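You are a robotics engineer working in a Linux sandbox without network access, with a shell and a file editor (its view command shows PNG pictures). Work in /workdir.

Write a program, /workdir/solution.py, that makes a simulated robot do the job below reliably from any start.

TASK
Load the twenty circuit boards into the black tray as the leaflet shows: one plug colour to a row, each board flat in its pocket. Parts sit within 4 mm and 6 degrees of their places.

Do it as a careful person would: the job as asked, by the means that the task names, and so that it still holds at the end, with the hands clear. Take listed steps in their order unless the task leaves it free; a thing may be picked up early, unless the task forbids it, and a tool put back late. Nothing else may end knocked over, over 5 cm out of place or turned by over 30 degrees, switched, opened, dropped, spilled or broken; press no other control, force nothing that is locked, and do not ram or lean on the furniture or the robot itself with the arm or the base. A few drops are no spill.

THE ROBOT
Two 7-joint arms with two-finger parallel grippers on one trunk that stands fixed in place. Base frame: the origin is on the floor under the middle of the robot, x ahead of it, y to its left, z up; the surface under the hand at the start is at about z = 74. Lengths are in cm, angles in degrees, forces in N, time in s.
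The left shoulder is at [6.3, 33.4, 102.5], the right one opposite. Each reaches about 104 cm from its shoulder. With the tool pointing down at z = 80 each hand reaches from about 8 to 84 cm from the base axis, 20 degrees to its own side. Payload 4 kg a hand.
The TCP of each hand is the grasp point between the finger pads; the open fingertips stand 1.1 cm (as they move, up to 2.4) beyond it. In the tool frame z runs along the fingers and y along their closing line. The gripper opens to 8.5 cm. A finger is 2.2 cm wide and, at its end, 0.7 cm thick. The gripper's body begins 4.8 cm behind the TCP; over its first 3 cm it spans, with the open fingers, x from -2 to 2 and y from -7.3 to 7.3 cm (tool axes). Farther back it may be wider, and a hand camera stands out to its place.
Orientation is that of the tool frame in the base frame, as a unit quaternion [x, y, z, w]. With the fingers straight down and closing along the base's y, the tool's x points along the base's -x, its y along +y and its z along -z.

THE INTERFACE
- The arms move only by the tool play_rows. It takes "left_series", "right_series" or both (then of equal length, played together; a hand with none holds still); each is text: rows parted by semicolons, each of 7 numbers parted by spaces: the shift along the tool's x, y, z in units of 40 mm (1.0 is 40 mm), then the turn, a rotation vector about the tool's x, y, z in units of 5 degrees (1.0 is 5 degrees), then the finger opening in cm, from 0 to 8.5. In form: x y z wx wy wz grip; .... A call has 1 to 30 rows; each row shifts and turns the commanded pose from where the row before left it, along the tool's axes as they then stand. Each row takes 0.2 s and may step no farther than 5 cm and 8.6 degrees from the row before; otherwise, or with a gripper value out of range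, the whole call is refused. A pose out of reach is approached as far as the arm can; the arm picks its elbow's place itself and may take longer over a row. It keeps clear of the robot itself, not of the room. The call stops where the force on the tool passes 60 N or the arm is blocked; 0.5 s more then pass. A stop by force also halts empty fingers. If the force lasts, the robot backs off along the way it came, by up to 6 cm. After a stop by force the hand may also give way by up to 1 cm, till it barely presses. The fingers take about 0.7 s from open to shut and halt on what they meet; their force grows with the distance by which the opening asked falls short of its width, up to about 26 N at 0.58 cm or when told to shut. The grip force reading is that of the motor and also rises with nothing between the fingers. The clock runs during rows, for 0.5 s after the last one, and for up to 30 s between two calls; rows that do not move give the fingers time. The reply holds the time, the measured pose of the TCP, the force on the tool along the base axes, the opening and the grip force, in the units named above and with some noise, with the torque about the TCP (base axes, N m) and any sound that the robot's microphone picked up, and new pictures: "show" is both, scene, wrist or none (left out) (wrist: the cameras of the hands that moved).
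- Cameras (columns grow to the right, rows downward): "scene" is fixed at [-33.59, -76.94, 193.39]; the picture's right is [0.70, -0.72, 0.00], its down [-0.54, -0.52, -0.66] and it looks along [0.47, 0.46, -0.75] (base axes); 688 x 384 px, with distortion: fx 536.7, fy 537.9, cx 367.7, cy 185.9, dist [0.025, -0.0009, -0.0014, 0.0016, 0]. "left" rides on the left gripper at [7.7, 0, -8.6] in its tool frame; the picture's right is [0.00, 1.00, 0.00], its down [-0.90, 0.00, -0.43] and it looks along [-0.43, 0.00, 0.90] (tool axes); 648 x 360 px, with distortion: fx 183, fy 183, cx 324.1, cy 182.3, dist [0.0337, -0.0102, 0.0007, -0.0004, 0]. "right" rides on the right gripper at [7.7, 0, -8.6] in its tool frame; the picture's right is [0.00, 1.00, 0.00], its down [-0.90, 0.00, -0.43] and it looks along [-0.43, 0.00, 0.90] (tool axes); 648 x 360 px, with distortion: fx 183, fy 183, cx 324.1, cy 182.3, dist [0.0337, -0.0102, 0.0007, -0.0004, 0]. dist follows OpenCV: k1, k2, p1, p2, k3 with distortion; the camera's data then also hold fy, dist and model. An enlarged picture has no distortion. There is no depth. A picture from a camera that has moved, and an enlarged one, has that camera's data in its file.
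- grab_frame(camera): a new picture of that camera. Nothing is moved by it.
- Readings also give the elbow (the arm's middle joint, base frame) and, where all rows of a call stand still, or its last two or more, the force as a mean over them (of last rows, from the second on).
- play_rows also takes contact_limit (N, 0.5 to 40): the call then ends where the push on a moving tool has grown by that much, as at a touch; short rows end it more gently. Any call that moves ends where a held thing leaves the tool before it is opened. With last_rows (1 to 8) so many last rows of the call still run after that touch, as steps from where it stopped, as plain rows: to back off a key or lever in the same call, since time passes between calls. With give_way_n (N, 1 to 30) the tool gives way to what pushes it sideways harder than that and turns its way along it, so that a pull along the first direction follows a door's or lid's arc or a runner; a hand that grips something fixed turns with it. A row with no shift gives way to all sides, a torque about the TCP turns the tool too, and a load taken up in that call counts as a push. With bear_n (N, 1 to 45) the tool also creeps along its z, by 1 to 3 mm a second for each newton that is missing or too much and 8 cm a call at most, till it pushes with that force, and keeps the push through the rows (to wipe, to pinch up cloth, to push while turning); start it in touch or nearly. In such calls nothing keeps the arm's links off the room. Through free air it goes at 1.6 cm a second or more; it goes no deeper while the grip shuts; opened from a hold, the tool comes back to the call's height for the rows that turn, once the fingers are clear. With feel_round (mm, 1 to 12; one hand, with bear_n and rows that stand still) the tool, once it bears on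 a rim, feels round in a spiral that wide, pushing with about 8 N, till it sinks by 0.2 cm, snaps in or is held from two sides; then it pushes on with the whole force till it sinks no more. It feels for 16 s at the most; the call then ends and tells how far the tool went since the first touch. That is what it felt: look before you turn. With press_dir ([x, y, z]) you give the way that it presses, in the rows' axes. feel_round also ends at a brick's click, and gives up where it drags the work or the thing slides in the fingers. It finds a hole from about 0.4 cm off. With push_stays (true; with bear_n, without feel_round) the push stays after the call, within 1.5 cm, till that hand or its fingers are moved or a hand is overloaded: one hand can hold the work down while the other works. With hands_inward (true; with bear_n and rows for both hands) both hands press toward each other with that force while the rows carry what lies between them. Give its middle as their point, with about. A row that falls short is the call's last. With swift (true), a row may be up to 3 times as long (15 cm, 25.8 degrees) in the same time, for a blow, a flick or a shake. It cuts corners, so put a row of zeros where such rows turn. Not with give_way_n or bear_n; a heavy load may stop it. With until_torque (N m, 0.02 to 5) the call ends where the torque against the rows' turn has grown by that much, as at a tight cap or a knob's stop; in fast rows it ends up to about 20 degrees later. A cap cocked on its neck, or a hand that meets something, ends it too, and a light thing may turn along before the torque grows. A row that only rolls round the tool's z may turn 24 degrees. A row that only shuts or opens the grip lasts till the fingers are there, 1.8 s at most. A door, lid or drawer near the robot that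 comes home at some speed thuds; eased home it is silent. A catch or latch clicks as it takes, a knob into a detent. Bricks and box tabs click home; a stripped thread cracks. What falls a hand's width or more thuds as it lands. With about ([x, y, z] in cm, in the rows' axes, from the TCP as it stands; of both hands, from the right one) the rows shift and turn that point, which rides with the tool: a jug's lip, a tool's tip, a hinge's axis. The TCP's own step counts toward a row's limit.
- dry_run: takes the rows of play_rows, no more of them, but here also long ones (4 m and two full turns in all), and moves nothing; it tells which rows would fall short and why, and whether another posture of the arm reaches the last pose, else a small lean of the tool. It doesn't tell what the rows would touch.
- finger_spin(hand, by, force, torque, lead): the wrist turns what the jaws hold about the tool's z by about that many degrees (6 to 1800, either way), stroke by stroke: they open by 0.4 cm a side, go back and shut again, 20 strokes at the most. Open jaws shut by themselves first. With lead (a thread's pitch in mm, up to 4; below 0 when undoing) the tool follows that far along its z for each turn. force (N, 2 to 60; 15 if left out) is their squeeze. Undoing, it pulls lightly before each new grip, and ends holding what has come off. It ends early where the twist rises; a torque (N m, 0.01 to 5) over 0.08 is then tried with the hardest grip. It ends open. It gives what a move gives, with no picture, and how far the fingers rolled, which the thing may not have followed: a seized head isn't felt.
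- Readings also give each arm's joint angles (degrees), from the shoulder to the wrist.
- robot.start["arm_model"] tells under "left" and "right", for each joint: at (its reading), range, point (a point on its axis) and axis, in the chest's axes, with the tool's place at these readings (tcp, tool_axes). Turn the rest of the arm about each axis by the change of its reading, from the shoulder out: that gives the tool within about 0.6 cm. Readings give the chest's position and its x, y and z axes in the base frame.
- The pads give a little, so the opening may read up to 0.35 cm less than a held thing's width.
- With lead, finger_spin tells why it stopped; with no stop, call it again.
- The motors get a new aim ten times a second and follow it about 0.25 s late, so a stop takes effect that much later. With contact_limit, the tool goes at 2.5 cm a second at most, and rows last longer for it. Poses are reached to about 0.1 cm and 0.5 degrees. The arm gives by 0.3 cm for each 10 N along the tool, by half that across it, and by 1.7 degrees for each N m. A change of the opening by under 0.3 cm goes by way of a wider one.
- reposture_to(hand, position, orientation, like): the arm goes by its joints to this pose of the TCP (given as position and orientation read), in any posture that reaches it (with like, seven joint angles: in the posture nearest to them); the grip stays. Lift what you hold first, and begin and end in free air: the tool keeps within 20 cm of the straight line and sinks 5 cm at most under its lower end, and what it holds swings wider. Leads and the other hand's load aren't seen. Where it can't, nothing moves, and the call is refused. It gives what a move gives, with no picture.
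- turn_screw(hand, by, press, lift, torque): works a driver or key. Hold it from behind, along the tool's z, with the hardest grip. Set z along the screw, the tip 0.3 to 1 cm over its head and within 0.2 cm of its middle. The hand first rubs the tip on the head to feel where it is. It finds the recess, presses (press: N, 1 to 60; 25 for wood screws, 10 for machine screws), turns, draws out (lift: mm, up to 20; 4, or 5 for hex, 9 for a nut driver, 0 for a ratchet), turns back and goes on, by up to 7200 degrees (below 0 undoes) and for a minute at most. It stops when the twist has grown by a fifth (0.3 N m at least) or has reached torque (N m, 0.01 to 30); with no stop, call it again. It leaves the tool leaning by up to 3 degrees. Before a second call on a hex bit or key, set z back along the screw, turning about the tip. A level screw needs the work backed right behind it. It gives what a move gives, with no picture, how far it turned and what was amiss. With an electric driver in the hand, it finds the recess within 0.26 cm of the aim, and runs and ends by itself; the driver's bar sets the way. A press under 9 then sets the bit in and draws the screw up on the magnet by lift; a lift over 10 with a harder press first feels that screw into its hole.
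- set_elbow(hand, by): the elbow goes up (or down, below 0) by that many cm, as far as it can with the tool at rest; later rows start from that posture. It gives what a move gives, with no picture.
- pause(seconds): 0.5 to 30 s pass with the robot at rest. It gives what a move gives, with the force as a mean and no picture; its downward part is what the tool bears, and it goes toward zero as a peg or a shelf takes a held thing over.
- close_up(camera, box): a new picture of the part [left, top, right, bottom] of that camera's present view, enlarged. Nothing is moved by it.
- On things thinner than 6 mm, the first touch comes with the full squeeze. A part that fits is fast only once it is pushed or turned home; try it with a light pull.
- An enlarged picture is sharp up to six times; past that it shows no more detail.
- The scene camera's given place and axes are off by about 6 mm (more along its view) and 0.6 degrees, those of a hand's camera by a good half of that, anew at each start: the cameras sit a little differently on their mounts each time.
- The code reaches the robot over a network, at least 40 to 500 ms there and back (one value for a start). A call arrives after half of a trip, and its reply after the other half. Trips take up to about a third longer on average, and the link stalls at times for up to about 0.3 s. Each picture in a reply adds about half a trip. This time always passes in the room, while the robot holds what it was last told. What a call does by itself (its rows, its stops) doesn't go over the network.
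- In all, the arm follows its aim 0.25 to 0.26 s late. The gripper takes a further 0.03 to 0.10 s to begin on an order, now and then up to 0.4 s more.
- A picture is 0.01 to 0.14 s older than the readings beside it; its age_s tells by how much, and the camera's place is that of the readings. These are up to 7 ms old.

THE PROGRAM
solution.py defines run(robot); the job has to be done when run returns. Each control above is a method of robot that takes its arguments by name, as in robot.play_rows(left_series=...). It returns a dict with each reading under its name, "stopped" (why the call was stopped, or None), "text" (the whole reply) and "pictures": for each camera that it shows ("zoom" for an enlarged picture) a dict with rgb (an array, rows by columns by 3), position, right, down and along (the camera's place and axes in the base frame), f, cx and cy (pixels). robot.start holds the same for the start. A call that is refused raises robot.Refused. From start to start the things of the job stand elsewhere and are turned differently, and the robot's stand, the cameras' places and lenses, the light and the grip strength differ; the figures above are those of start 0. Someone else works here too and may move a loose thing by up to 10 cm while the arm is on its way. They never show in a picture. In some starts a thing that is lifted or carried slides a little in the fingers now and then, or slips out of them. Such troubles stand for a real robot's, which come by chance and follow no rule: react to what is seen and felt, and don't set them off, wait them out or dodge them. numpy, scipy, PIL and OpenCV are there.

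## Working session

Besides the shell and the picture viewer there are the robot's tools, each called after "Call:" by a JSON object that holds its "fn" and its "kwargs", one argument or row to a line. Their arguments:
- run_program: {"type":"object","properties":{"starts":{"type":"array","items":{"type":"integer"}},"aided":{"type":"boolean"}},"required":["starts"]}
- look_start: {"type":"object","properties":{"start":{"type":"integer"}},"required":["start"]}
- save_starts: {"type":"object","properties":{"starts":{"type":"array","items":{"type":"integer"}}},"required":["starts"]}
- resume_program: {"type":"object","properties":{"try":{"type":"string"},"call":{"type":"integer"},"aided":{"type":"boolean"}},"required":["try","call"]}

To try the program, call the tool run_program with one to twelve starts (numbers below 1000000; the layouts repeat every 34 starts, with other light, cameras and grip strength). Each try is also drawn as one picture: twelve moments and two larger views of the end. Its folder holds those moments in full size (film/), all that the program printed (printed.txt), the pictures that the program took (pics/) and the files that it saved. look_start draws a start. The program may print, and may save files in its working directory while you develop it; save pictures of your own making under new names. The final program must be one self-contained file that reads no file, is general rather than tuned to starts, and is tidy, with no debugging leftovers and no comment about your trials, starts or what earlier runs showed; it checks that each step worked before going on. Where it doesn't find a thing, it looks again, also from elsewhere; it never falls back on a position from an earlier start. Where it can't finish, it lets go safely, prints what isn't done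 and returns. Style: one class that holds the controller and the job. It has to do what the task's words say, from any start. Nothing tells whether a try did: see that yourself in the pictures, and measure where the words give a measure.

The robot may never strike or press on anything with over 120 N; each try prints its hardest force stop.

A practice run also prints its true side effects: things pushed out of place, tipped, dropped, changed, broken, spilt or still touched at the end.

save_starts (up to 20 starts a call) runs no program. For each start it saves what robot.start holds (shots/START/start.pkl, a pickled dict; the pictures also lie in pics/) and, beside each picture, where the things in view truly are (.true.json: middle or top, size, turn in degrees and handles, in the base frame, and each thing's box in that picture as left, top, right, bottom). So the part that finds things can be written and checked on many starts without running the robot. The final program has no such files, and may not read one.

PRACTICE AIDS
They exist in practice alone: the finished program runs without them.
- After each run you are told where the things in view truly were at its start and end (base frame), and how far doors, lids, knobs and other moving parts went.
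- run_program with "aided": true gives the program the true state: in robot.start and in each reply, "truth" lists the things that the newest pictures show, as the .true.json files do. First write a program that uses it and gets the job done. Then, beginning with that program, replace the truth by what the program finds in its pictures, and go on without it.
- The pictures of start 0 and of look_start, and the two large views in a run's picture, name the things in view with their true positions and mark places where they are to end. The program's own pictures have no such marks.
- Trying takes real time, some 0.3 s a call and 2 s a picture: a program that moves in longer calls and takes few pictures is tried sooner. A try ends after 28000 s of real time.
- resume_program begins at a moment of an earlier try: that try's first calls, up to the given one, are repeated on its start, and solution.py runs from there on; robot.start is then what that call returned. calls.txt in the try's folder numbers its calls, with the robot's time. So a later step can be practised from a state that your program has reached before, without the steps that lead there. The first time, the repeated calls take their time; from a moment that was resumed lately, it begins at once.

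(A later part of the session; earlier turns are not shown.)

```bash
cd /workdir; cat > lib0.py <<'E'
import numpy as np, pickle, cv2
from scipy.spatial.transform import Rotation as Rot
DOWN=Rot.from_quat([0,1,0,0])
def ori(yaw=0,pitch=0,roll=0):
    return Rot.from_euler('z',yaw,degrees=True)*Rot.from_euler('y',pitch,degrees=True)*Rot.from_euler('x',roll,degrees=True)*DOWN
class X:
    def __init__(s,robot):
        s.r=robot; s.st=dict(robot.start); s.grip={h:min(8.5,s.st[h+'_opening']) for h in('left','right')}; s.pics={}
    def pose(s,h): return np.array(s.st[h+'_position']),Rot.from_quat(s.st[h+'_orientation'])
    def rows(s,h,p,R,grip=None,step=4.5,turn=8):
        p0,R0=s.pose(h)
        if R is None:R=R0
        if grip is not None: s.grip[h]=grip
        rv=(R0.inv()*R).as_rotvec(degrees=True); d=np.array(p)-p0
        n=int(max(1,np.ceil(np.linalg.norm(d)/step),np.ceil(np.linalg.norm(rv)/turn)))
        out=[]
        for i in range(n):
            Ri=R0*Rot.from_rotvec(rv*i/n,degrees=True)
            out.append(' '.join('%.5f'%v for v in [*(Ri.inv().apply(d/n)/4),*(rv/n/5),s.grip[h]]))
        return out
    def move(s,h,p,R=None,grip=None,step=4.5,**kw):
        rows=s.rows(h,p,R,grip,step)
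        for i in range(0,len(rows),30):
            r=s.r.play_rows(**{h+'_series':';'.join(rows[i:i+30])},**kw); s.st.update(r)
            if r['stopped']: break
        print(h,np.round(p,2),'->',r[h+'_position'],r[h+'_force'],r[h+'_opening'],r[h+'_joint angles'],r['stopped'],r['time_s'])
        return r
    def keep(s,name,p):
        s.pics[name]=p; cv2.imwrite('my_'+name+'.png',np.asarray(p['rgb'])[:,:,::-1])
    def grab(s,name,cam):
        r=s.r.grab_frame(camera=cam); s.keep(name,r['pictures'][cam]); return r
    def zoom(s,name,cam,box):
        r=s.r.close_up(camera=cam,box=box); s.keep(name,r['pictures']['zoom']); return r
    def save(s): pickle.dump(s.pics,open('mypics.pkl','wb'))
E
cat lib0.py > solution.py; cat >> solution.py <<'E'
def run(robot):
    x=X(robot)
    r=x.zoom('leaf','scene',[480,45,680,220]); print(r['text'],{k:v for k,v in r['pictures']['zoom'].items() if k!='rgb'},r['pictures']['zoom']['rgb'].shape, r.keys())
    x.zoom('leaf1','scene',[500,65,600,130])
    x.zoom('leaf2','scene',[565,90,675,170])
    x.zoom('leaf3','scene',[520,125,630,205])
    r=x.move('left',[50,45,100],ori(0,25.5)); print(r['text'])
    r=x.grab('l1','left'); print(r['text']); print(r.get('truth'))
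    x.move('right',[55,4,105],ori(0,25.5))
    r=x.grab('r1','right');print(r.get('truth'))
    r=x.zoom('r1z','right',[144,0,504,360]);print(r['text'],r['pictures']['zoom']['rgb'].shape);print(r.get('truth'))
    r=x.zoom('r1zz','right',[274,130,374,230]);print(r['text'],r['pictures']['zoom']['rgb'].shape);print(r.get('truth'))
    r=x.zoom('l1z','left',[224,80,424,280]);print(r['text'],r['pictures']['zoom']['rgb'].shape);print(r.get('truth'))
    r=x.zoom('l1full','left',[0,0,648,360]);print(r['text'],r['pictures']['zoom']['rgb'].shape)
    x.move('right',[65,-38,100],ori(0,-25))
    x.grab('r2','right')
    x.zoom('r2z','right',[124,30,524,280])
    x.save()
E
```

```text
(no output)
```

Call:
{"fn": "run_program", "kwargs": {
  "starts": [0],
  "aided": true
}}

```text
start 0: the program ran to its end; ended at 12 s after 15 calls; force stops 0; side effects: none; picture: runs/003_start0/film.png
truly, at the start (base frame, cm): white-plug board middle [61.2, -51.7, 75.1], turned -118.0 degrees; white-plug board middle [43.1, -25.7, 75.1], turned -58.0 degrees; white-plug board middle [29.7, -27.4, 75.1], turned 30.0 degrees; white-plug board middle [56.3, 32.4, 75.1], turned 106.0 degrees; white-plug board middle [47.9, -36.8, 75.1], turned 88.0 degrees; orange-plug board middle [70.2, -27.5, 75.1], turned -132.0 degrees; orange-plug board middle [26.9, 35.9, 75.1], turned -163.0 degrees; orange-plug board middle [42.6, 34.7, 75.1], turned 91.0 degrees; orange-plug board middle [30.1, 62.2, 75.1], turned -176.0 degrees; orange-plug board middle [48.0, -48.0, 75.1], turned 166.0 degrees; blue-plug board middle [42.0, 62.0, 75.2], turned -158.0 degrees; blue-plug board middle [54.6, -25.4, 75.2], turned -25.0 degrees; blue-plug board middle [61.1, 56.9,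 75.2], turned -156.0 degrees; blue-plug board middle [59.4, -40.0, 75.2], turned -138.0 degrees; blue-plug board middle [32.9, -40.3, 75.2], turned 115.0 degrees; black-plug board middle [29.1, -51.8, 75.2], turned -171.0 degrees
truly, at the end (base frame, cm): white-plug board middle [61.2, -51.7, 75.1], turned -118.0 degrees; white-plug board middle [43.1, -25.7, 75.1], turned -58.0 degrees; white-plug board middle [29.7, -27.4, 75.1], turned 30.0 degrees; white-plug board middle [56.3, 32.4, 75.1], turned 106.0 degrees; white-plug board middle [47.9, -36.8, 75.1], turned 88.0 degrees; orange-plug board middle [70.2, -27.5, 75.1], turned -132.0 degrees; orange-plug board middle [26.9, 35.9, 75.1], turned -163.0 degrees; orange-plug board middle [42.6, 34.7, 75.1], turned 91.0 degrees; orange-plug board middle [30.1, 62.2, 75.1], turned -176.0 degrees; orange-plug board middle [48.0, -48.0, 75.1], turned 166.0 degrees; blue-plug board middle [42.0, 62.0, 75.2], turned -158.0 degrees; blue-plug board middle [54.6, -25.4, 75.2], turned -25.0 degrees; blue-plug board middle [61.1, 56.9, 75.2], turned -156.0 degrees; blue-plug board middle [59.4, -40.0, 75.2], turned -138.0 degrees; blue-plug board middle [32.9, -40.3, 75.2], turned 115.0 degrees; black-plug board middle [29.1, -51.8, 75.2], turned -171.0 degrees
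 0, 'foot_top_z': [74.0, 76.4]}]
1.81 times; it has an f, cx and cy of its own (359, 648, 3)
[{'name': 'white-plug board', 'centre': [61.2, -51.7, 75.1], 'size': [5.8, 9.2, 2.2], 'yaw': -118.0, 'tilt': 0, 'foot_top_z': [74.0, 76.2]}, {'name': 'white-plug board', 'centre': [43.1, -25.7, 75.1], 'size': [5.8, 9.2, 2.2], 'yaw': -58.0, 'tilt': 0, 'foot_top_z': [74.0, 76.2]}, {'name': 'white-plug board', 'centre': [29.7, -27.4, 75.1], 'size': [5.8, 9.2, 2.2], 'yaw': 30.0, 'tilt': 0, 'foot_top_z': [74.0, 76.2]}, {'name': 'white-plug board', 'centre': [56.3, 32.4, 75.1], 'size': [5.8, 9.2, 2.2], 'yaw': 106.0, 'tilt': 0, 'foot_top_z': [74.0, 76.2]}, {'name': 'white-plug board', 'centre': [47.9, -36.8, 75.1], 'size': [5.8, 9.2, 2.2], 'yaw': 88.0, 'tilt': 0, 'foot_top_z': [74.0, 76.2]}, {'name': 'orange-plug board', 'centre': [70.2, -27.5, 75.1], 'size': [5.8, 9.2, 2.3], 'yaw': -132.0, 'tilt': 0, 'foot_top_z': [74.0, 76.3]}, {'name': 'orange-plug board', 'centre': [26.9, 35.9, 75.1], 'size': [5.8, 9.2, 2.3], 'yaw': -163.0, 'tilt': 0, 'foot_top_z': [74.0, 76.3]}, {'name': 'orange-plug board', 'centre': [42.6, 34.7, 75.1], 'size': [5.8, 9.2, 2.3], 'yaw': 91.0, 'tilt': 0, 'foot_top_z': [74.0, 76.3]}, {'name': 'orange-plug board', 'centre': [30.1, 62.2, 75.1], 'size': [5.8, 9.2, 2.3], 'yaw': -176.0, 'tilt': 0, 'foot_top_z': [74.0, 76.3]}, {'name': 'orange-plug board', 'centre': [48.0, -48.0, 75.1], 'size': [5.8, 9.2, 2.3], 'yaw': 166.0, 'tilt': 0, 'foot_top_z': [74.0, 76.3]}, {'name': 'blue-plug board', 'centre': [42.0, 62.0, 75.2], 'size': [5.8, 9.2, 2.4], 'yaw': -158.0, 'tilt': 0, 'foot_top_z': [74.0, 76.3]}, {'name': 'blue-plug board', 'centre': [54.6, -25.4, 75.2], 'size': [5.8, 9.2, 2.4], 'yaw': -25.0, 'tilt': 0, 'foot_top_z': [74.0, 76.3]}, {'name': 'blue-plug board', 'centre': [61.1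, 56.9, 75.2], 'size': [5.8, 9.2, 2.4], 'yaw': -156.0, 'tilt': 0, 'foot_top_z': [74.0, 76.3]}, {'name': 'blue-plug board', 'centre': [59.4, -40.0, 75.2], 'size': [5.8, 9.2, 2.4], 'yaw': -138.0, 'tilt': 0, 'foot_top_z': [74.0, 76.3]}, {'name': 'blue-plug board', 'centre': [32.9, -40.3, 75.2], 'size': [5.8, 9.2, 2.4], 'yaw': 115.0, 'tilt': 0, 'foot_top_z': [74.0, 76.3]}, {'name': 'black-plug board', 'centre': [29.1, -51.8, 75.2], 'size': [5.8, 9.2, 2.4], 'yaw': -171.0, 'tilt': 0, 'foot_top_z': [74.0, 76.4]}]
0.92 times; it has an f, cx and cy of its own (359, 648, 3)
right [ 65 -38 100] -> [65.24, -38.0, 100.37] [0.6, -0.3, 0.1] 8.5 [-24.3, 27.3, -27.5, 87.8, 16.7, 43.2, 172.6] None 11.3
```

```bash
cd /workdir; ls runs runs/003_start0 runs/003_start0/*/; cut -c1-900 runs/003_start0/printed.txt | grep -v "^\[{'name"; cat runs/003_start0/calls.txt | cut -c1-200; python3 -c "
import cv2,numpy as np
d='runs/003_start0/'
def L(n):
    im=cv2.imread(d+'my_'+n+'.png');print(n,im.shape); o=np.zeros((400,700,3),np.uint8); im=im[:400,:700]; o[:im.shape[0],:im.shape[1]]=im; return o
cv2.imwrite('v/a.png',np.vstack([np.hstack([L('leaf'),L('leaf1')]),np.hstack([L('leaf2'),L('leaf3')])]))
cv2.imwrite('v/b.png',np.vstack([np.hstack([L('l1'),L('l1z'),L('l1full')]),np.hstack([L('r1'),L('r1z'),L('r1zz')]),np.hstack([L('r2'),L('r2z'),L('r2z')*0])]))
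"
```

```text
runs:
003_start0

runs/003_start0:
calls.txt
film
film.png
my_l1.png
my_l1full.png
my_l1z.png
my_leaf.png
my_leaf1.png
my_leaf2.png
my_leaf3.png
my_r1.png
my_r1z.png
my_r1zz.png
my_r2.png
my_r2z.png
mypics.pkl
pics
printed.txt
solution.py

runs/003_start0/film/:
00_0s.png
01_0s.png
02_6s.png
03_6s.png
04_6s.png
05_6s.png
06_11s.png
07_11s.png
08_11s.png
09_11s.png
10_12s.png
11_12s.png

runs/003_start0/pics/:
000_left.json
000_left.png
000_right.json
000_right.png
000_scene.json
000_scene.png
001_zoom.json
001_zoom.png
002_zoom.json
002_zoom.png
003_zoom.json
003_zoom.png
004_zoom.json
004_zoom.png
006_left.json
006_left.png
009_right.json
009_right.png
010_zoom.json
010_zoom.png
011_zoom.json
011_zoom.png
012_zoom.json
012_zoom.png
013_zoom.json
013_zoom.png
016_right.json
016_right.png
017_zoom.json
017_zoom.png
2.20 times; it has an f, cx and cy of its own {'position': array([-33.59, -76.94, 193.39]), 'right': array([ 0.6991, -0.7151,  0.    ]), 'down': array([-0.5359, -0.5239, -0.6621]), 'along': array([ 0.4734,  0.4628, -0.7494]), 'f': 1179.3, 'cx': -115.6, 'cy': 307.3, 'age_s': 0.085} (382, 688, 3) dict_keys(['stopped', 'text', '2.20 times; it has an f, cx and cy of its own', 'truth', 'pictures'])
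left [ 50  45 100] -> [49.73, 45.04, 100.02] [-0.4, 0.1, 0.2] 8.52 [12.8, 49.3, 59.2, 62.1, -24.7, 108.2, -141.1] None 3.5
time_s: 3.5
left_position: [49.73, 45.04, 100.02]
left_orientation: [0.0, 0.975, 0.002, -0.222]
left_force: [-0.4, 0.1, 0.2]
left_ft_torque: [0.01, 0.03, 0.04]
left_opening: 8.52
left_grasp_force: 0.0
left_joint angles: [12.8, 49.3, 59.2, 62.1, -24.7, 108.2, -141.1]
left_elbow: [37.59, 26.76, 129.38]
right_position: [53.51, -9.54, 102.13]
right_orientation: [0.0, 1.0, 0.0, 0.0]
right_force: [-0.7, 0.5, -0.1]
right_ft_torque: [0.0, -0.03, -0.03]
right_opening: 8.5
right_grasp_force: 0.0
right_joint angles: [10.4, 34.6, -29.9, 67.4, 16.6, 81.9, 141.8]
right_elbow: [29.4, -29.36, 136.98]
left joints allow a turn about the tool's z of: [360.0, -40.0]
chest position: [-0.01, -0.01, 102.48]
chest axes: [[1.0, 0.0001, 0.0], [-0.0001, 1.0, 0.0], [0.0, 0.0, 1.0]]
taken
right [ 55   4 105] -> [54.22, -0.72, 103.76] [-0.1, 0.6, 0.1] 8.5 [26.8, 56.7, -15.1, 20.1, 2.7, 117.4, 144.1] None 5.9
1.02 times; it has an f, cx and cy of its own (359, 648, 3)
3.60 times; it has an f, cx and cy of its own (359, 648, 3)
1.81 times; it has an f, cx and cy of its own (359, 648, 3)
0.92 times; it has an f, cx and cy of its own (359, 648, 3)
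right [ 65 -38 100] -> [65.24, -38.0, 100.37] [0.6, -0.3, 0.1] 8.5 [-24.3, 27.3, -27.5, 87.8, 16.7, 43.2, 172.6] None 11.3
1 0.2 s close_up
2 0.6 s close_up
3 1.0 s close_up
4 1.5 s close_up
5 3.5 s play_rows
6 3.8 s grab_frame
7 5.9 s play_rows
8 6.2 s grab_frame
9 6.6 s close_up
10 7.1 s close_up
11 7.5 s close_up
12 7.9 s close_up
13 11.3 s play_rows
14 11.6 s grab_frame
15 12.0 s close_up
leaf (382, 688, 3)
leaf1 (382, 688, 3)
leaf2 (382, 688, 3)
leaf3 (382, 688, 3)
l1 (360, 648, 3)
l1z (359, 648, 3)
l1full (359, 648, 3)
r1 (360, 648, 3)
r1z (359, 648, 3)
r1zz (359, 648, 3)
r2 (360, 648, 3)
r2z (359, 648, 3)
r2z (359, 648, 3)
```

View /workdir/v/a.png

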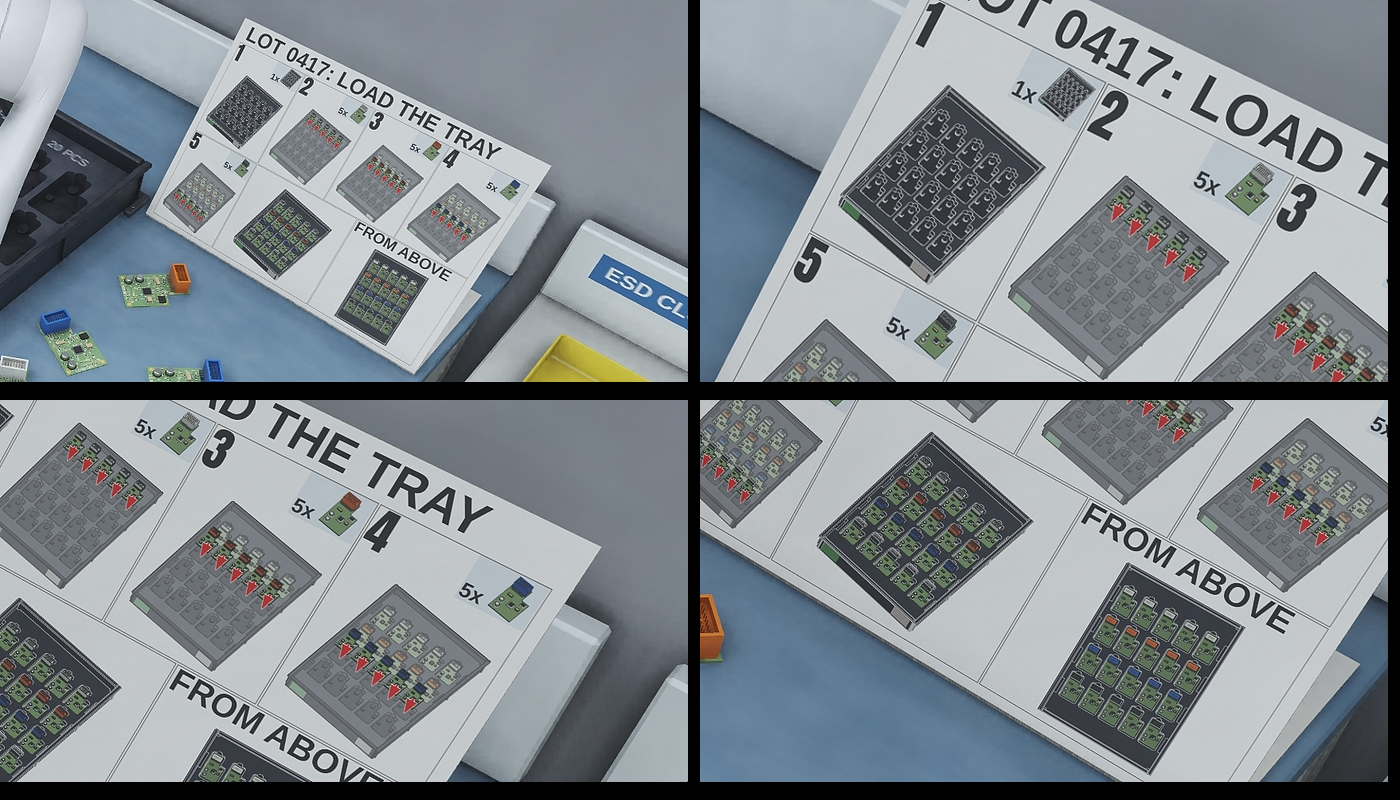

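View /workdir/v/b.png

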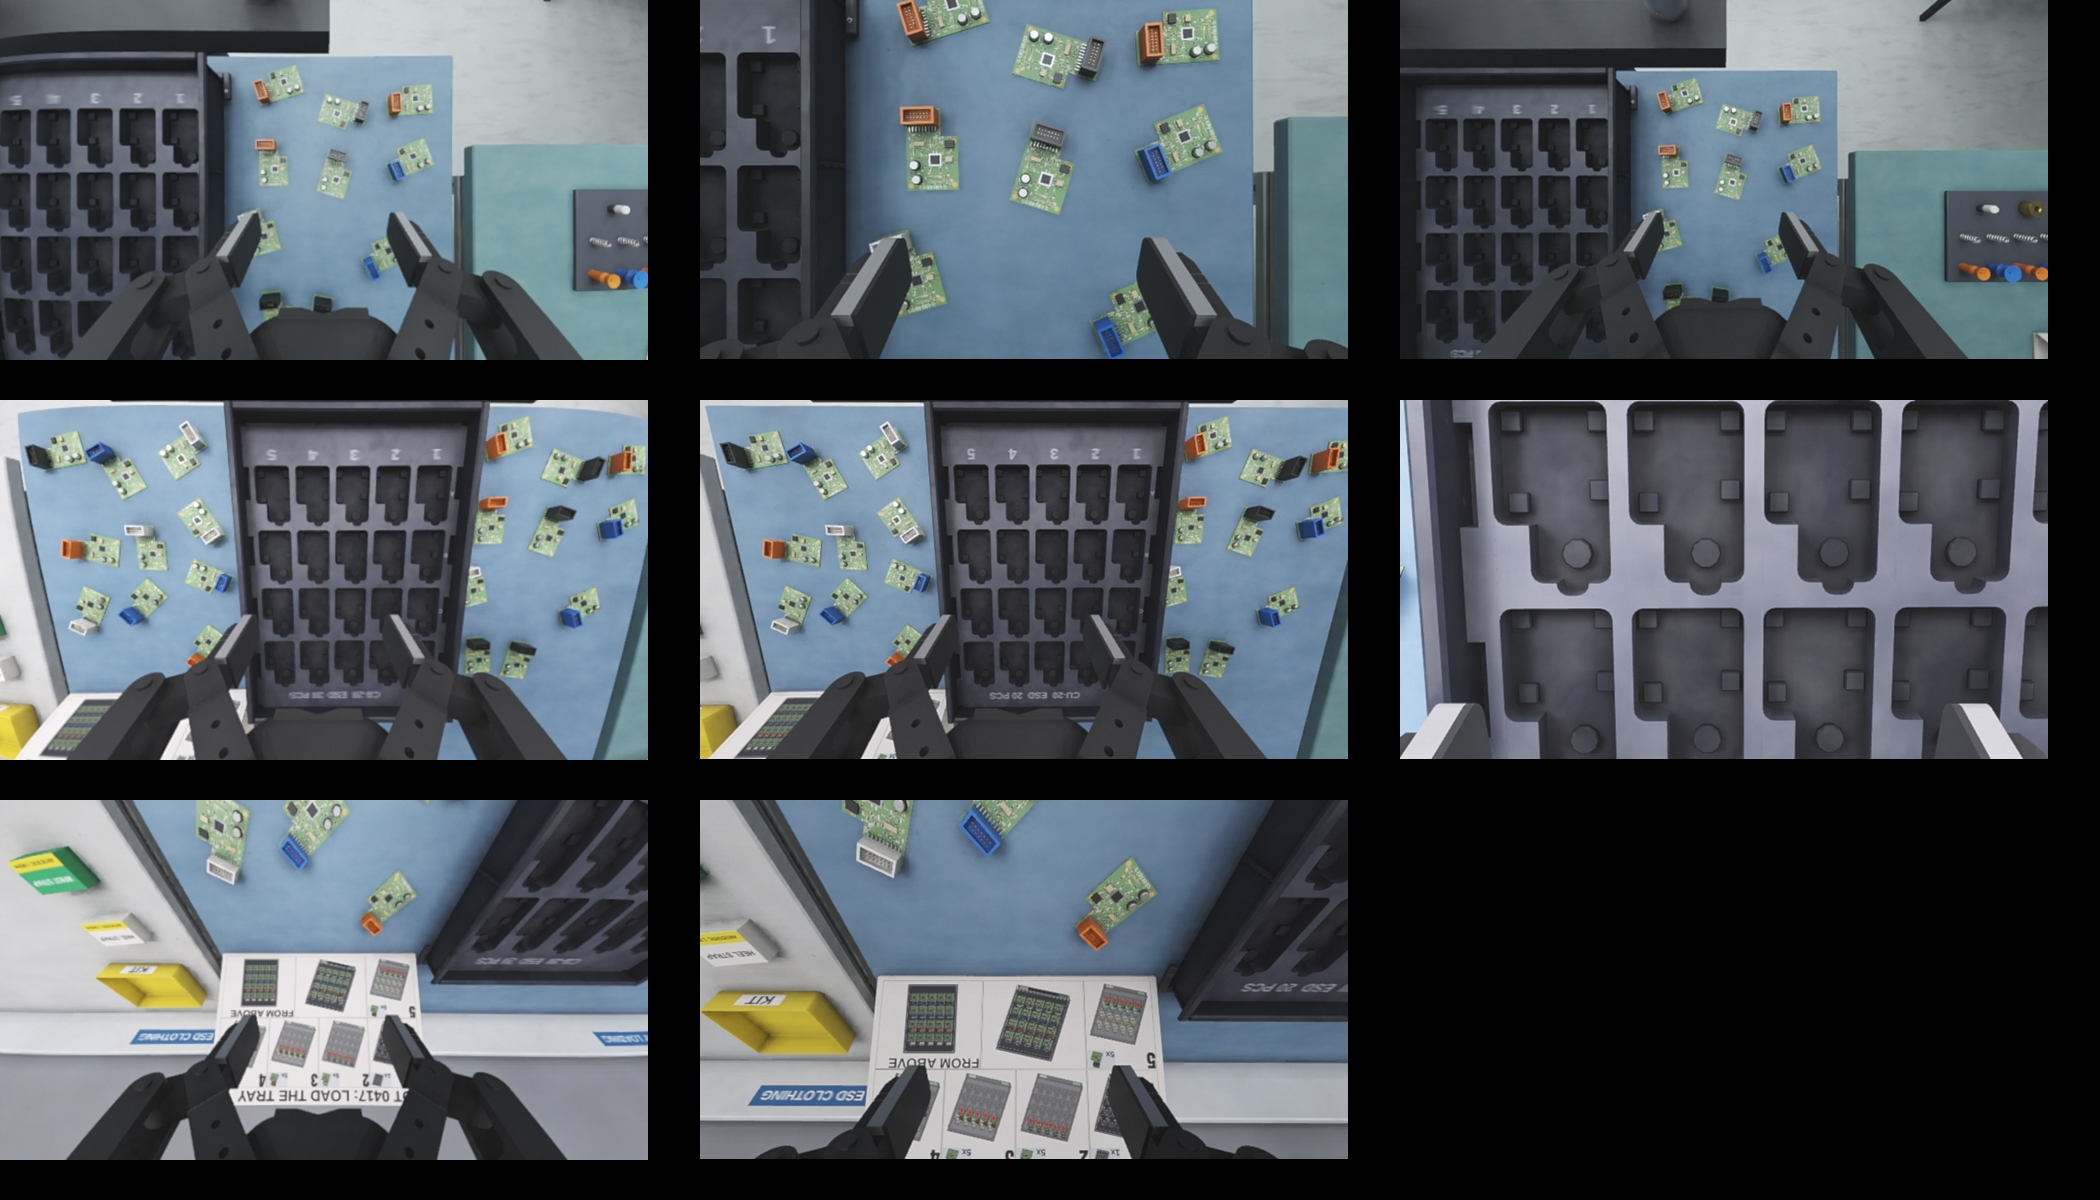

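```bash
cd /workdir; cat lib0.py > solution.py; cat >> solution.py <<'E'
def run(robot):
    x=X(robot)
    def cam_at(h,c,yaw=0,pitch=25.5,roll=0):
        R=ori(yaw,pitch,roll); x.move(h,np.array(c)-R.apply([7.7,0,-8.6]),R)
    def box(z,cx=324,cy=150): return [int(cx-324/z),int(cy-180/z),int(cx+324/z),int(cy+180/z)]
    i=0
    for c in ([42,-8,96],[42,-2,96],[47,-8,96],[37,-8,96]):
        cam_at('right',c); x.zoom('t%d'%i,'right',box(2.5)); i+=1
    cam_at('right',[42,-5,96],0,0); x.zoom('t%d'%i,'right',box(2.5)); i+=1
    x.zoom('t%d'%i,'right',box(6,324,180)); i+=1
    cam_at('right',[45,2,115],0,15); x.zoom('t%d'%i,'right',box(1.2,324,170)); i+=1
    cam_at('right',[45,-8,115],0,15); x.zoom('t%d'%i,'right',box(1.2,324,170)); i+=1
    cam_at('right',[45,-35,100],0,15); x.zoom('t%d'%i,'right',box(1.2,374,170)); i+=1
    i=0
    for c in ([44,34.7,93],[44,39,93],[40,34.7,93]):
        cam_at('left',c); x.zoom('b%d'%i,'left',box(3,324,170)); i+=1
    cam_at('left',[44,48.5,93]); x.zoom('b%d'%i,'left',box(3,324,170)); i+=1
    cam_at('left',[42,62,93]); x.zoom('b%d'%i,'left',box(3,324,170)); i+=1
    cam_at('right',[48,-36.8,93]); x.zoom('b%d'%i,'right',box(3,324,170)); i+=1
    x.save()
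E
```

```text
(no output)
```

Call:
{"fn": "run_program", "kwargs": {
  "starts": [0],
  "aided": true
}}

```text
start 0: the program ran to its end; ended at 29 s after 29 calls; force stops 0; side effects: none; picture: runs/004_start0/film.png
truly, at the start (base frame, cm): white-plug board middle [61.2, -51.7, 75.1], turned -118.0 degrees; white-plug board middle [43.1, -25.7, 75.1], turned -58.0 degrees; white-plug board middle [29.7, -27.4, 75.1], turned 30.0 degrees; white-plug board middle [56.3, 32.4, 75.1], turned 106.0 degrees; white-plug board middle [47.9, -36.8, 75.1], turned 88.0 degrees; orange-plug board middle [70.2, -27.5, 75.1], turned -132.0 degrees; orange-plug board middle [26.9, 35.9, 75.1], turned -163.0 degrees; orange-plug board middle [42.6, 34.7, 75.1], turned 91.0 degrees; orange-plug board middle [30.1, 62.2, 75.1], turned -176.0 degrees; orange-plug board middle [48.0, -48.0, 75.1], turned 166.0 degrees; blue-plug board middle [42.0, 62.0, 75.2], turned -158.0 degrees; blue-plug board middle [54.6, -25.4, 75.2], turned -25.0 degrees; blue-plug board middle [61.1, 56.9, 75.2], turned -156.0 degrees; blue-plug board middle [59.4, -40.0, 75.2], turned -138.0 degrees; blue-plug board middle [32.9, -40.3, 75.2], turned 115.0 degrees; black-plug board middle [29.1, -51.8, 75.2], turned -171.0 degrees
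truly, at the end (base frame, cm): white-plug board middle [61.2, -51.7, 75.1], turned -118.0 degrees; white-plug board middle [43.1, -25.7, 75.1], turned -58.0 degrees; white-plug board middle [29.7, -27.4, 75.1], turned 30.0 degrees; white-plug board middle [56.3, 32.4, 75.1], turned 106.0 degrees; white-plug board middle [45.6, -34.0, 75.1], turned 88.0 degrees; orange-plug board middle [70.2, -27.5, 75.1], turned -132.0 degrees; orange-plug board middle [26.9, 35.9, 75.1], turned -163.0 degrees; orange-plug board middle [42.6, 34.7, 75.1], turned 91.0 degrees; orange-plug board middle [30.1, 62.2, 75.1], turned -176.0 degrees; orange-plug board middle [48.0, -48.0, 75.1], turned 166.0 degrees; blue-plug board middle [42.0, 62.0, 75.2], turned -158.0 degrees; blue-plug board middle [54.6, -25.4, 75.2], turned -25.0 degrees; blue-plug board middle [61.1, 56.9, 75.2], turned -156.0 degrees; blue-plug board middle [59.4, -40.0, 75.2], turned -138.0 degrees; blue-plug board middle [32.9, -40.3, 75.2], turned 115.0 degrees; black-plug board middle [29.1, -51.8, 75.2], turned -171.0 degrees
right [45.25 -8.   84.92] -> [45.08, -7.97, 84.9] [0.1, 0.1, -0.5] 8.5 [10.0, 53.4, -31.2, 73.2, 10.5, 80.3, 141.5] None 1.8
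right [45.25 -2.   84.92] -> [45.22, -2.11, 84.72] [0.0, 0.4, -0.9] 8.5 [16.4, 56.7, -31.3, 65.9, 10.1, 82.6, 137.4] None 3.4
right [50.25 -8.   84.92] -> [50.32, -7.91, 84.74] [0.8, 0.5, 0.4] 8.5 [10.7, 59.4, -30.6, 59.4, 11.9, 88.3, 144.5] None 5.0
right [40.25 -8.   84.92] -> [40.1, -7.92, 85.05] [-0.1, -0.8, -0.1] 8.5 [9.9, 48.4, -32.1, 84.6, 9.1, 73.1, 138.8] None 7.0
right [49.7 -5.  87.4] -> [49.72, -5.03, 87.34] [0.7, -0.3, 0.0] 8.5 [16.4, 41.2, -27.4, 84.9, 20.5, 59.1, 131.3] None 9.2
right [ 50.21   2.   104.7 ] -> [50.43, 2.19, 105.04] [0.0, -1.0, 0.7] 8.5 [26.9, 52.3, -30.0, 29.4, 13.2, 112.4, 135.5] None 12.1
right [ 50.21  -8.   104.7 ] -> [50.05, -8.14, 104.72] [-0.6, -0.2, -0.3] 8.5 [12.4, 42.0, -32.1, 51.9, 11.7, 102.6, 141.8] None 13.9
right [ 50.21 -35.    89.7 ] -> [50.6, -35.23, 89.16] [0.0, 0.6, 0.0] 8.5 [-18.9, 41.7, -28.7, 82.9, 17.6, 75.6, 167.3] None 16.6
left [47.25 34.7  81.92] -> [47.25, 34.88, 81.81] [0.6, -0.7, 0.7] 8.52 [25.9, 57.7, 53.4, 85.2, -34.1, 83.6, -146.3] None 18.9
left [47.25 39.   81.92] -> [47.28, 38.86, 81.81] [0.0, 0.0, 0.4] 8.52 [21.6, 57.9, 53.6, 84.7, -33.0, 83.0, -142.8] None 20.4
left [43.25 34.7  81.92] -> [43.04, 34.73, 82.09] [1.1, -0.8, 0.6] 8.52 [29.0, 53.9, 54.4, 95.1, -33.1, 78.4, -144.0] None 22.0
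left [47.25 48.5  81.92] -> [47.19, 48.53, 81.8] [0.5, 0.2, -0.3] 8.52 [10.5, 59.6, 53.5, 80.1, -30.4, 82.9, -135.1] None 24.0
left [45.25 62.   81.92] -> [45.33, 61.72, 81.91] [0.5, 0.1, -0.1] 8.52 [-4.1, 62.7, 54.6, 72.0, -28.7, 83.3, -125.2] None 26.8
right [ 51.25 -36.8   81.92] -> [51.19, -36.71, 81.95] [0.4, 0.0, 0.5] 8.5 [-17.7, 55.9, -28.1, 72.9, 21.0, 82.8, 167.8] None 28.5
```

```bash
cd /workdir; cat > mont.py <<'E'
import cv2,numpy as np,sys
def mont(ims,cols,out,scale=1):
    h=max(i.shape[0] for i in ims);w=max(i.shape[1] for i in ims)
    rows=-(-len(ims)//cols); o=np.zeros((rows*(h+2),cols*(w+2),3),np.uint8)
    for k,i in enumerate(ims):
        if i.ndim==2:i=np.dstack([i]*3)
        r,c=divmod(k,cols); o[r*(h+2):r*(h+2)+i.shape[0],c*(w+2):c*(w+2)+i.shape[1]]=i
    if scale!=1:o=cv2.resize(o,None,fx=scale,fy=scale,interpolation=cv2.INTER_AREA if scale<1 else cv2.INTER_CUBIC)
    cv2.imwrite(out,o)
if __name__=='__main__':
    mont([cv2.imread(f) for f in sys.argv[3:]],int(sys.argv[1]),'v/a.png',float(sys.argv[2]))
E
d=runs/004_start0; python3 mont.py 3 1 $d/my_b[0-5].png $d/my_t[0-8].png
```

```text
(no output)
```

View /workdir/v/a.png

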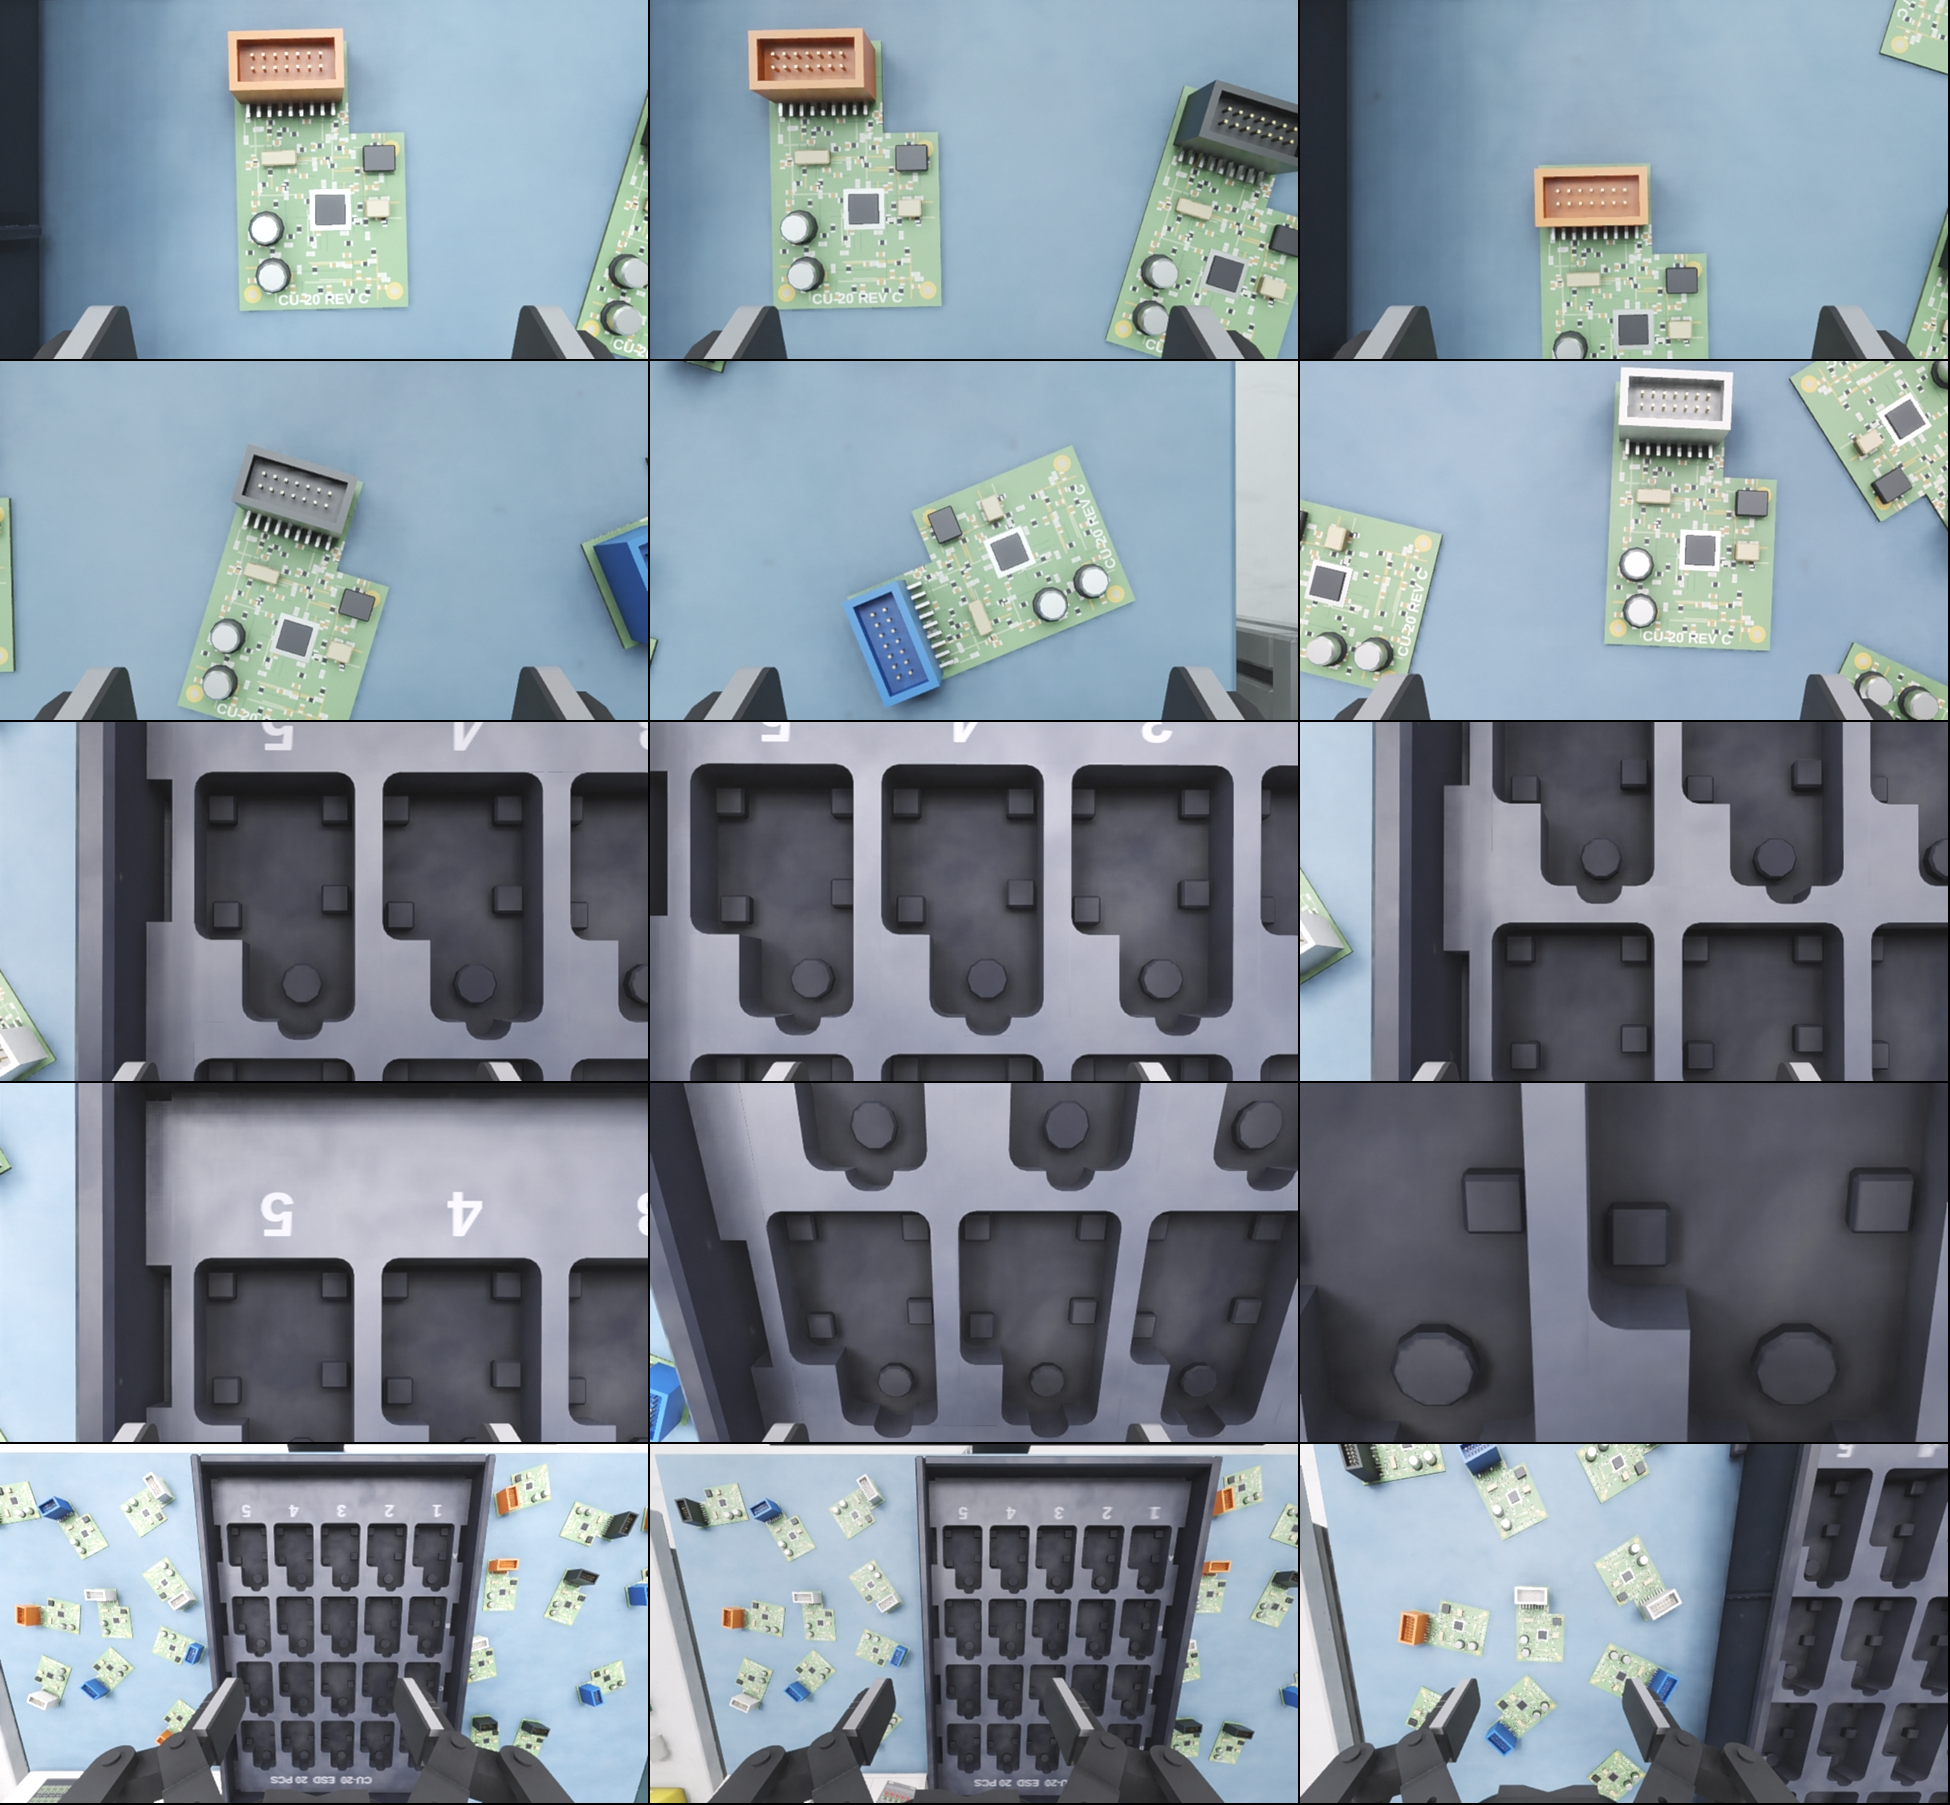

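```bash
cd /workdir; cat > geo.py <<'E'
import pickle,numpy as np,cv2
def ray(p,uv):
    return np.array(p['along'])+(uv[0]-p['cx'])/p['f']*np.array(p['right'])+(uv[1]-p['cy'])/p['f']*np.array(p['down'])
def tri(obs):
    A=np.zeros((3,3));b=np.zeros(3)
    for p,uv in obs:
        d=ray(p,uv);d/=np.linalg.norm(d);M=np.eye(3)-np.outer(d,d);A+=M;b+=M@p['position']
    return np.linalg.solve(A,b)
def proj(p,X):
    d=np.asarray(X)-p['position']; z=d@p['along']
    return np.stack([p['cx']+p['f']*(d@p['right'])/z,p['cy']+p['f']*(d@p['down'])/z],-1)
def plane(p,uv,z):
    d=ray(p,uv);return p['position']+d*(z-p['position'][2])/d[2]
def ortho(p,x0,x1,y0,y1,z,res):
    xs=np.arange(x0,x1,res);ys=np.arange(y0,y1,res)
    X=np.stack(np.broadcast_arrays(xs[:,None],ys[None,:],z),-1)
    uv=proj(p,X).astype(np.float32)
    return cv2.remap(np.asarray(p['rgb']),uv[...,0],uv[...,1],cv2.INTER_LINEAR)
def sweep(p,q,uv,half,zs):
    best=[]
    for z in zs:
        c=plane(p,uv,z)
        a=ortho(p,c[0]-half,c[0]+half,c[1]-half,c[1]+half,z,.02).mean(2);b=ortho(q,c[0]-half,c[0]+half,c[1]-half,c[1]+half,z,.02).mean(2)
        best.append(np.corrcoef(a.ravel(),b.ravel())[0,1])
    i=np.nanargmax(best);return np.round(plane(p,uv,zs[i]),2),round(best[i],3)
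E
python3 -W ignore -c "
from geo import *
P=pickle.load(open('runs/004_start0/mypics.pkl','rb'))
for k in P: print(k,{a:b for a,b in P[k].items() if a in('position','f','cx','cy')})
zs=np.arange(73,84,.02)
for n,uv,h in [('corner',(430,218),.3),('pad',(508,178),.7),('pad',(508,88),.7),('round',(475,262),.9),('digit',(465,15),.5),('notch',(487,315),.3)]:
    print(n,sweep(P['t0'],P['t1'],uv,h,zs),sweep(P['t0'],P['t2'],uv,h,zs),sweep(P['t0'],P['t3'],uv,h,zs))
for n,uv,h in [('pcb',(320,290),.6),('plugtop',(231,32),.2),('plugtop',(231,90),.2),('cap',(266,228),.5),('chip',(330,210),.6),('blk',(379,158),.5)]:
    print(n,sweep(P['b0'],P['b1'],uv,h,zs),sweep(P['b0'],P['b2'],uv,h,zs))
for n,uv,h in [('rim',(193,15),1.),('rim',(494,15),1.),('rim',(204,140),1.)]:
    print(n,sweep(P['t6'],P['t7'],uv,h,zs))
"

```

```text
t0 {'position': array([41.84, -7.95, 96.02]), 'f': 459.9, 'cx': 325.2, 'cy': 259.7}
t1 {'position': array([41.92, -2.17, 95.85]), 'f': 459.9, 'cx': 325.2, 'cy': 259.7}
t2 {'position': array([47.2 , -8.  , 95.87]), 'f': 459.9, 'cx': 325.2, 'cy': 259.7}
t3 {'position': array([36.81, -7.97, 96.12]), 'f': 459.9, 'cx': 325.2, 'cy': 259.7}
t4 {'position': array([42.09, -5.08, 96.04]), 'f': 459.9, 'cx': 325.2, 'cy': 259.7}
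t5 {'position': array([42.08, -5.09, 96.05]), 'f': 1096.3, 'cx': 324.5, 'cy': 193.3}
t6 {'position': array([ 45.27,   2.21, 115.34]), 'f': 221.7, 'cx': 323.3, 'cy': 195.2}
t7 {'position': array([ 44.85,  -8.13, 115.08]), 'f': 221.7, 'cx': 323.3, 'cy': 195.2}
t8 {'position': array([ 45.4 , -35.23,  99.51]), 'f': 212.5, 'cx': 254.7, 'cy': 196.9}
b0 {'position': array([44.02, 34.93, 92.89]), 'f': 549.8, 'cx': 324.1, 'cy': 216.4}
b1 {'position': array([44.  , 38.92, 92.92]), 'f': 549.8, 'cx': 324.1, 'cy': 216.4}
b2 {'position': array([39.81, 34.78, 93.19]), 'f': 549.8, 'cx': 324.1, 'cy': 216.4}
b3 {'position': array([43.96, 48.59, 92.88]), 'f': 549.8, 'cx': 324.1, 'cy': 216.4}
b4 {'position': array([42.06, 61.74, 92.99]), 'f': 549.8, 'cx': 324.1, 'cy': 216.4}
b5 {'position': array([ 48.05, -36.79,  93.01]), 'f': 549.8, 'cx': 324.1, 'cy': 216.4}
corner (array([40.19, -3.87, 78.06]), np.float64(0.989)) (array([40.19, -3.86, 78.04]), np.float64(0.988)) (array([40.19, -3.87, 78.08]), np.float64(0.971))
pad (array([38.36, -0.23, 76.56]), np.float64(0.929)) (array([38.37, -0.24, 76.6 ]), np.float64(0.956)) (array([38.38, -0.27, 76.66]), np.float64(0.942))Traceback (most recent call last):
  File "<string>", line 7, in <module>
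    print(n,sweep(P['t0'],P['t1'],uv,h,zs),sweep(P['t0'],P['t2'],uv,h,zs),sweep(P['t0'],P['t3'],uv,h,zs))
                                           ~~~~~^^^^^^^^^^^^^^^^^^^^^^^^^
  File "/workdir/geo.py", line 25, in sweep
    i=np.nanargmax(best);return np.round(plane(p,uv,zs[i]),2),round(best[i],3)
    raise ValueError("All-NaN slice encountered")
ValueError: All-NaN slice encountered
```

```bash
cd /workdir; sed -i 's/i=np.nanargmax(best)/best=np.nan_to_num(best);i=np.argmax(best)/; s/round(best\[i\],3)/round(float(best[i]),3)/' geo.py; python3 -W ignore -c "
from geo import *
P=pickle.load(open('runs/004_start0/mypics.pkl','rb'))
zs=np.arange(73,84,.02)
for n,uv,h in [('pad',(508,88),.7),('round',(475,262),.9),('digit',(465,15),.5),('notch',(487,315),.3)]:
    print(n,sweep(P['t0'],P['t1'],uv,h,zs),sweep(P['t0'],P['t2'],uv,h,zs),sweep(P['t0'],P['t3'],uv,h,zs))
for n,uv,h in [('pcb',(320,290),.6),('plugtop',(231,32),.2),('plugtop',(231,90),.2),('cap',(266,228),.5),('chip',(330,210),.6),('blk',(379,158),.5)]:
    print(n,sweep(P['b0'],P['b1'],uv,h,zs),sweep(P['b0'],P['b2'],uv,h,zs))
for n,uv,h in [('rim',(193,15),1.),('rim',(494,15),1.),('rim',(204,140),1.)]:
    print(n,sweep(P['t6'],P['t7'],uv,h,zs))
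def grid(im,x0,y0,res,step=1):
    im=im[:,:,::-1].copy()
    for i in range(0,200,step):
        r=int(round(i/res))
        cv2.line(im,(0,r),(8,r),(0,0,255));cv2.putText(im,str(x0+i),(10,r+4),0,.35,(0,0,255))
        cv2.line(im,(r,0),(r,8),(0,0,255));cv2.putText(im,str(y0+i),(r-6,20),0,.35,(0,0,255))
        for j in range(0,200,step): cv2.circle(im,(r,int(round(j/res))),1,(0,0,255),-1)
    return im
from mont import mont
mont([grid(ortho(P['b1'],37,48,31,39,74.16,.0125),37,31,.0125),grid(ortho(P['b2'],37,48,31,39,76.28,.0125),37,31,.0125),grid(ortho(P['t1'],33,46,-7,2,78.06,.0125),33,-7,.0125)],3,'v/a.png')
mont([grid(ortho(P['t6'],18,86,-20,28,78.06,.0625),18,-20,.0625,2),grid(ortho(P['t7'],18,86,-20,28,81.5,.0625),18,-20,.0625,2)],2,'v/b.png')
"

```

```text
pad (array([34.55, -0.22, 76.56]), 0.945) (array([33.22,  1.19, 73.  ]), 0.0) (array([34.58, -0.26, 76.64]), 0.976)
round (array([41.91, -1.65, 76.62]), 0.897) (array([41.91, -1.64, 76.6 ]), 0.946) (array([41.93, -0.47, 73.  ]), 0.306)
digit (array([35.42, -4.29, 83.98]), 0.377) (array([29.56, -0.96, 73.  ]), 0.0) (array([32.19, -2.46, 77.94]), 0.975)
notch (array([43.95, -1.72, 78.26]), 0.994) (array([43.98, -1.64, 78.04]), 0.982) (array([44.58,  0.13, 73.  ]), 0.0)
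pcb (array([46.56, 34.78, 73.96]), 0.921) (array([46.69, 34.78, 73.  ]), 0.0)
plugtop (array([38.37, 32.09, 76.06]), 0.987) (array([38.37, 32.09, 76.04]), 0.918)
plugtop (array([40.15, 32.09, 76.06]), 0.91) (array([40.15, 32.09, 76.08]), 0.955)
cap (array([44.41, 33.  , 74.62]), 0.914) (array([44.42, 32.93, 74.  ]), 0.72)
chip (array([43.81, 35.13, 74.04]), 0.966) (array([43.81, 35.13, 74.02]), 0.974)
blk (array([42.05, 36.8 , 74.22]), 0.86) (array([42.04, 36.81, 74.12]), 0.674)
rim (array([ 26.47, -15.8 ,  80.9 ]), 0.98)
rim (array([26.47, 25.6 , 80.76]), 0.954)
rim (array([ 43.18, -15.92,  80.92]), 0.936)
```

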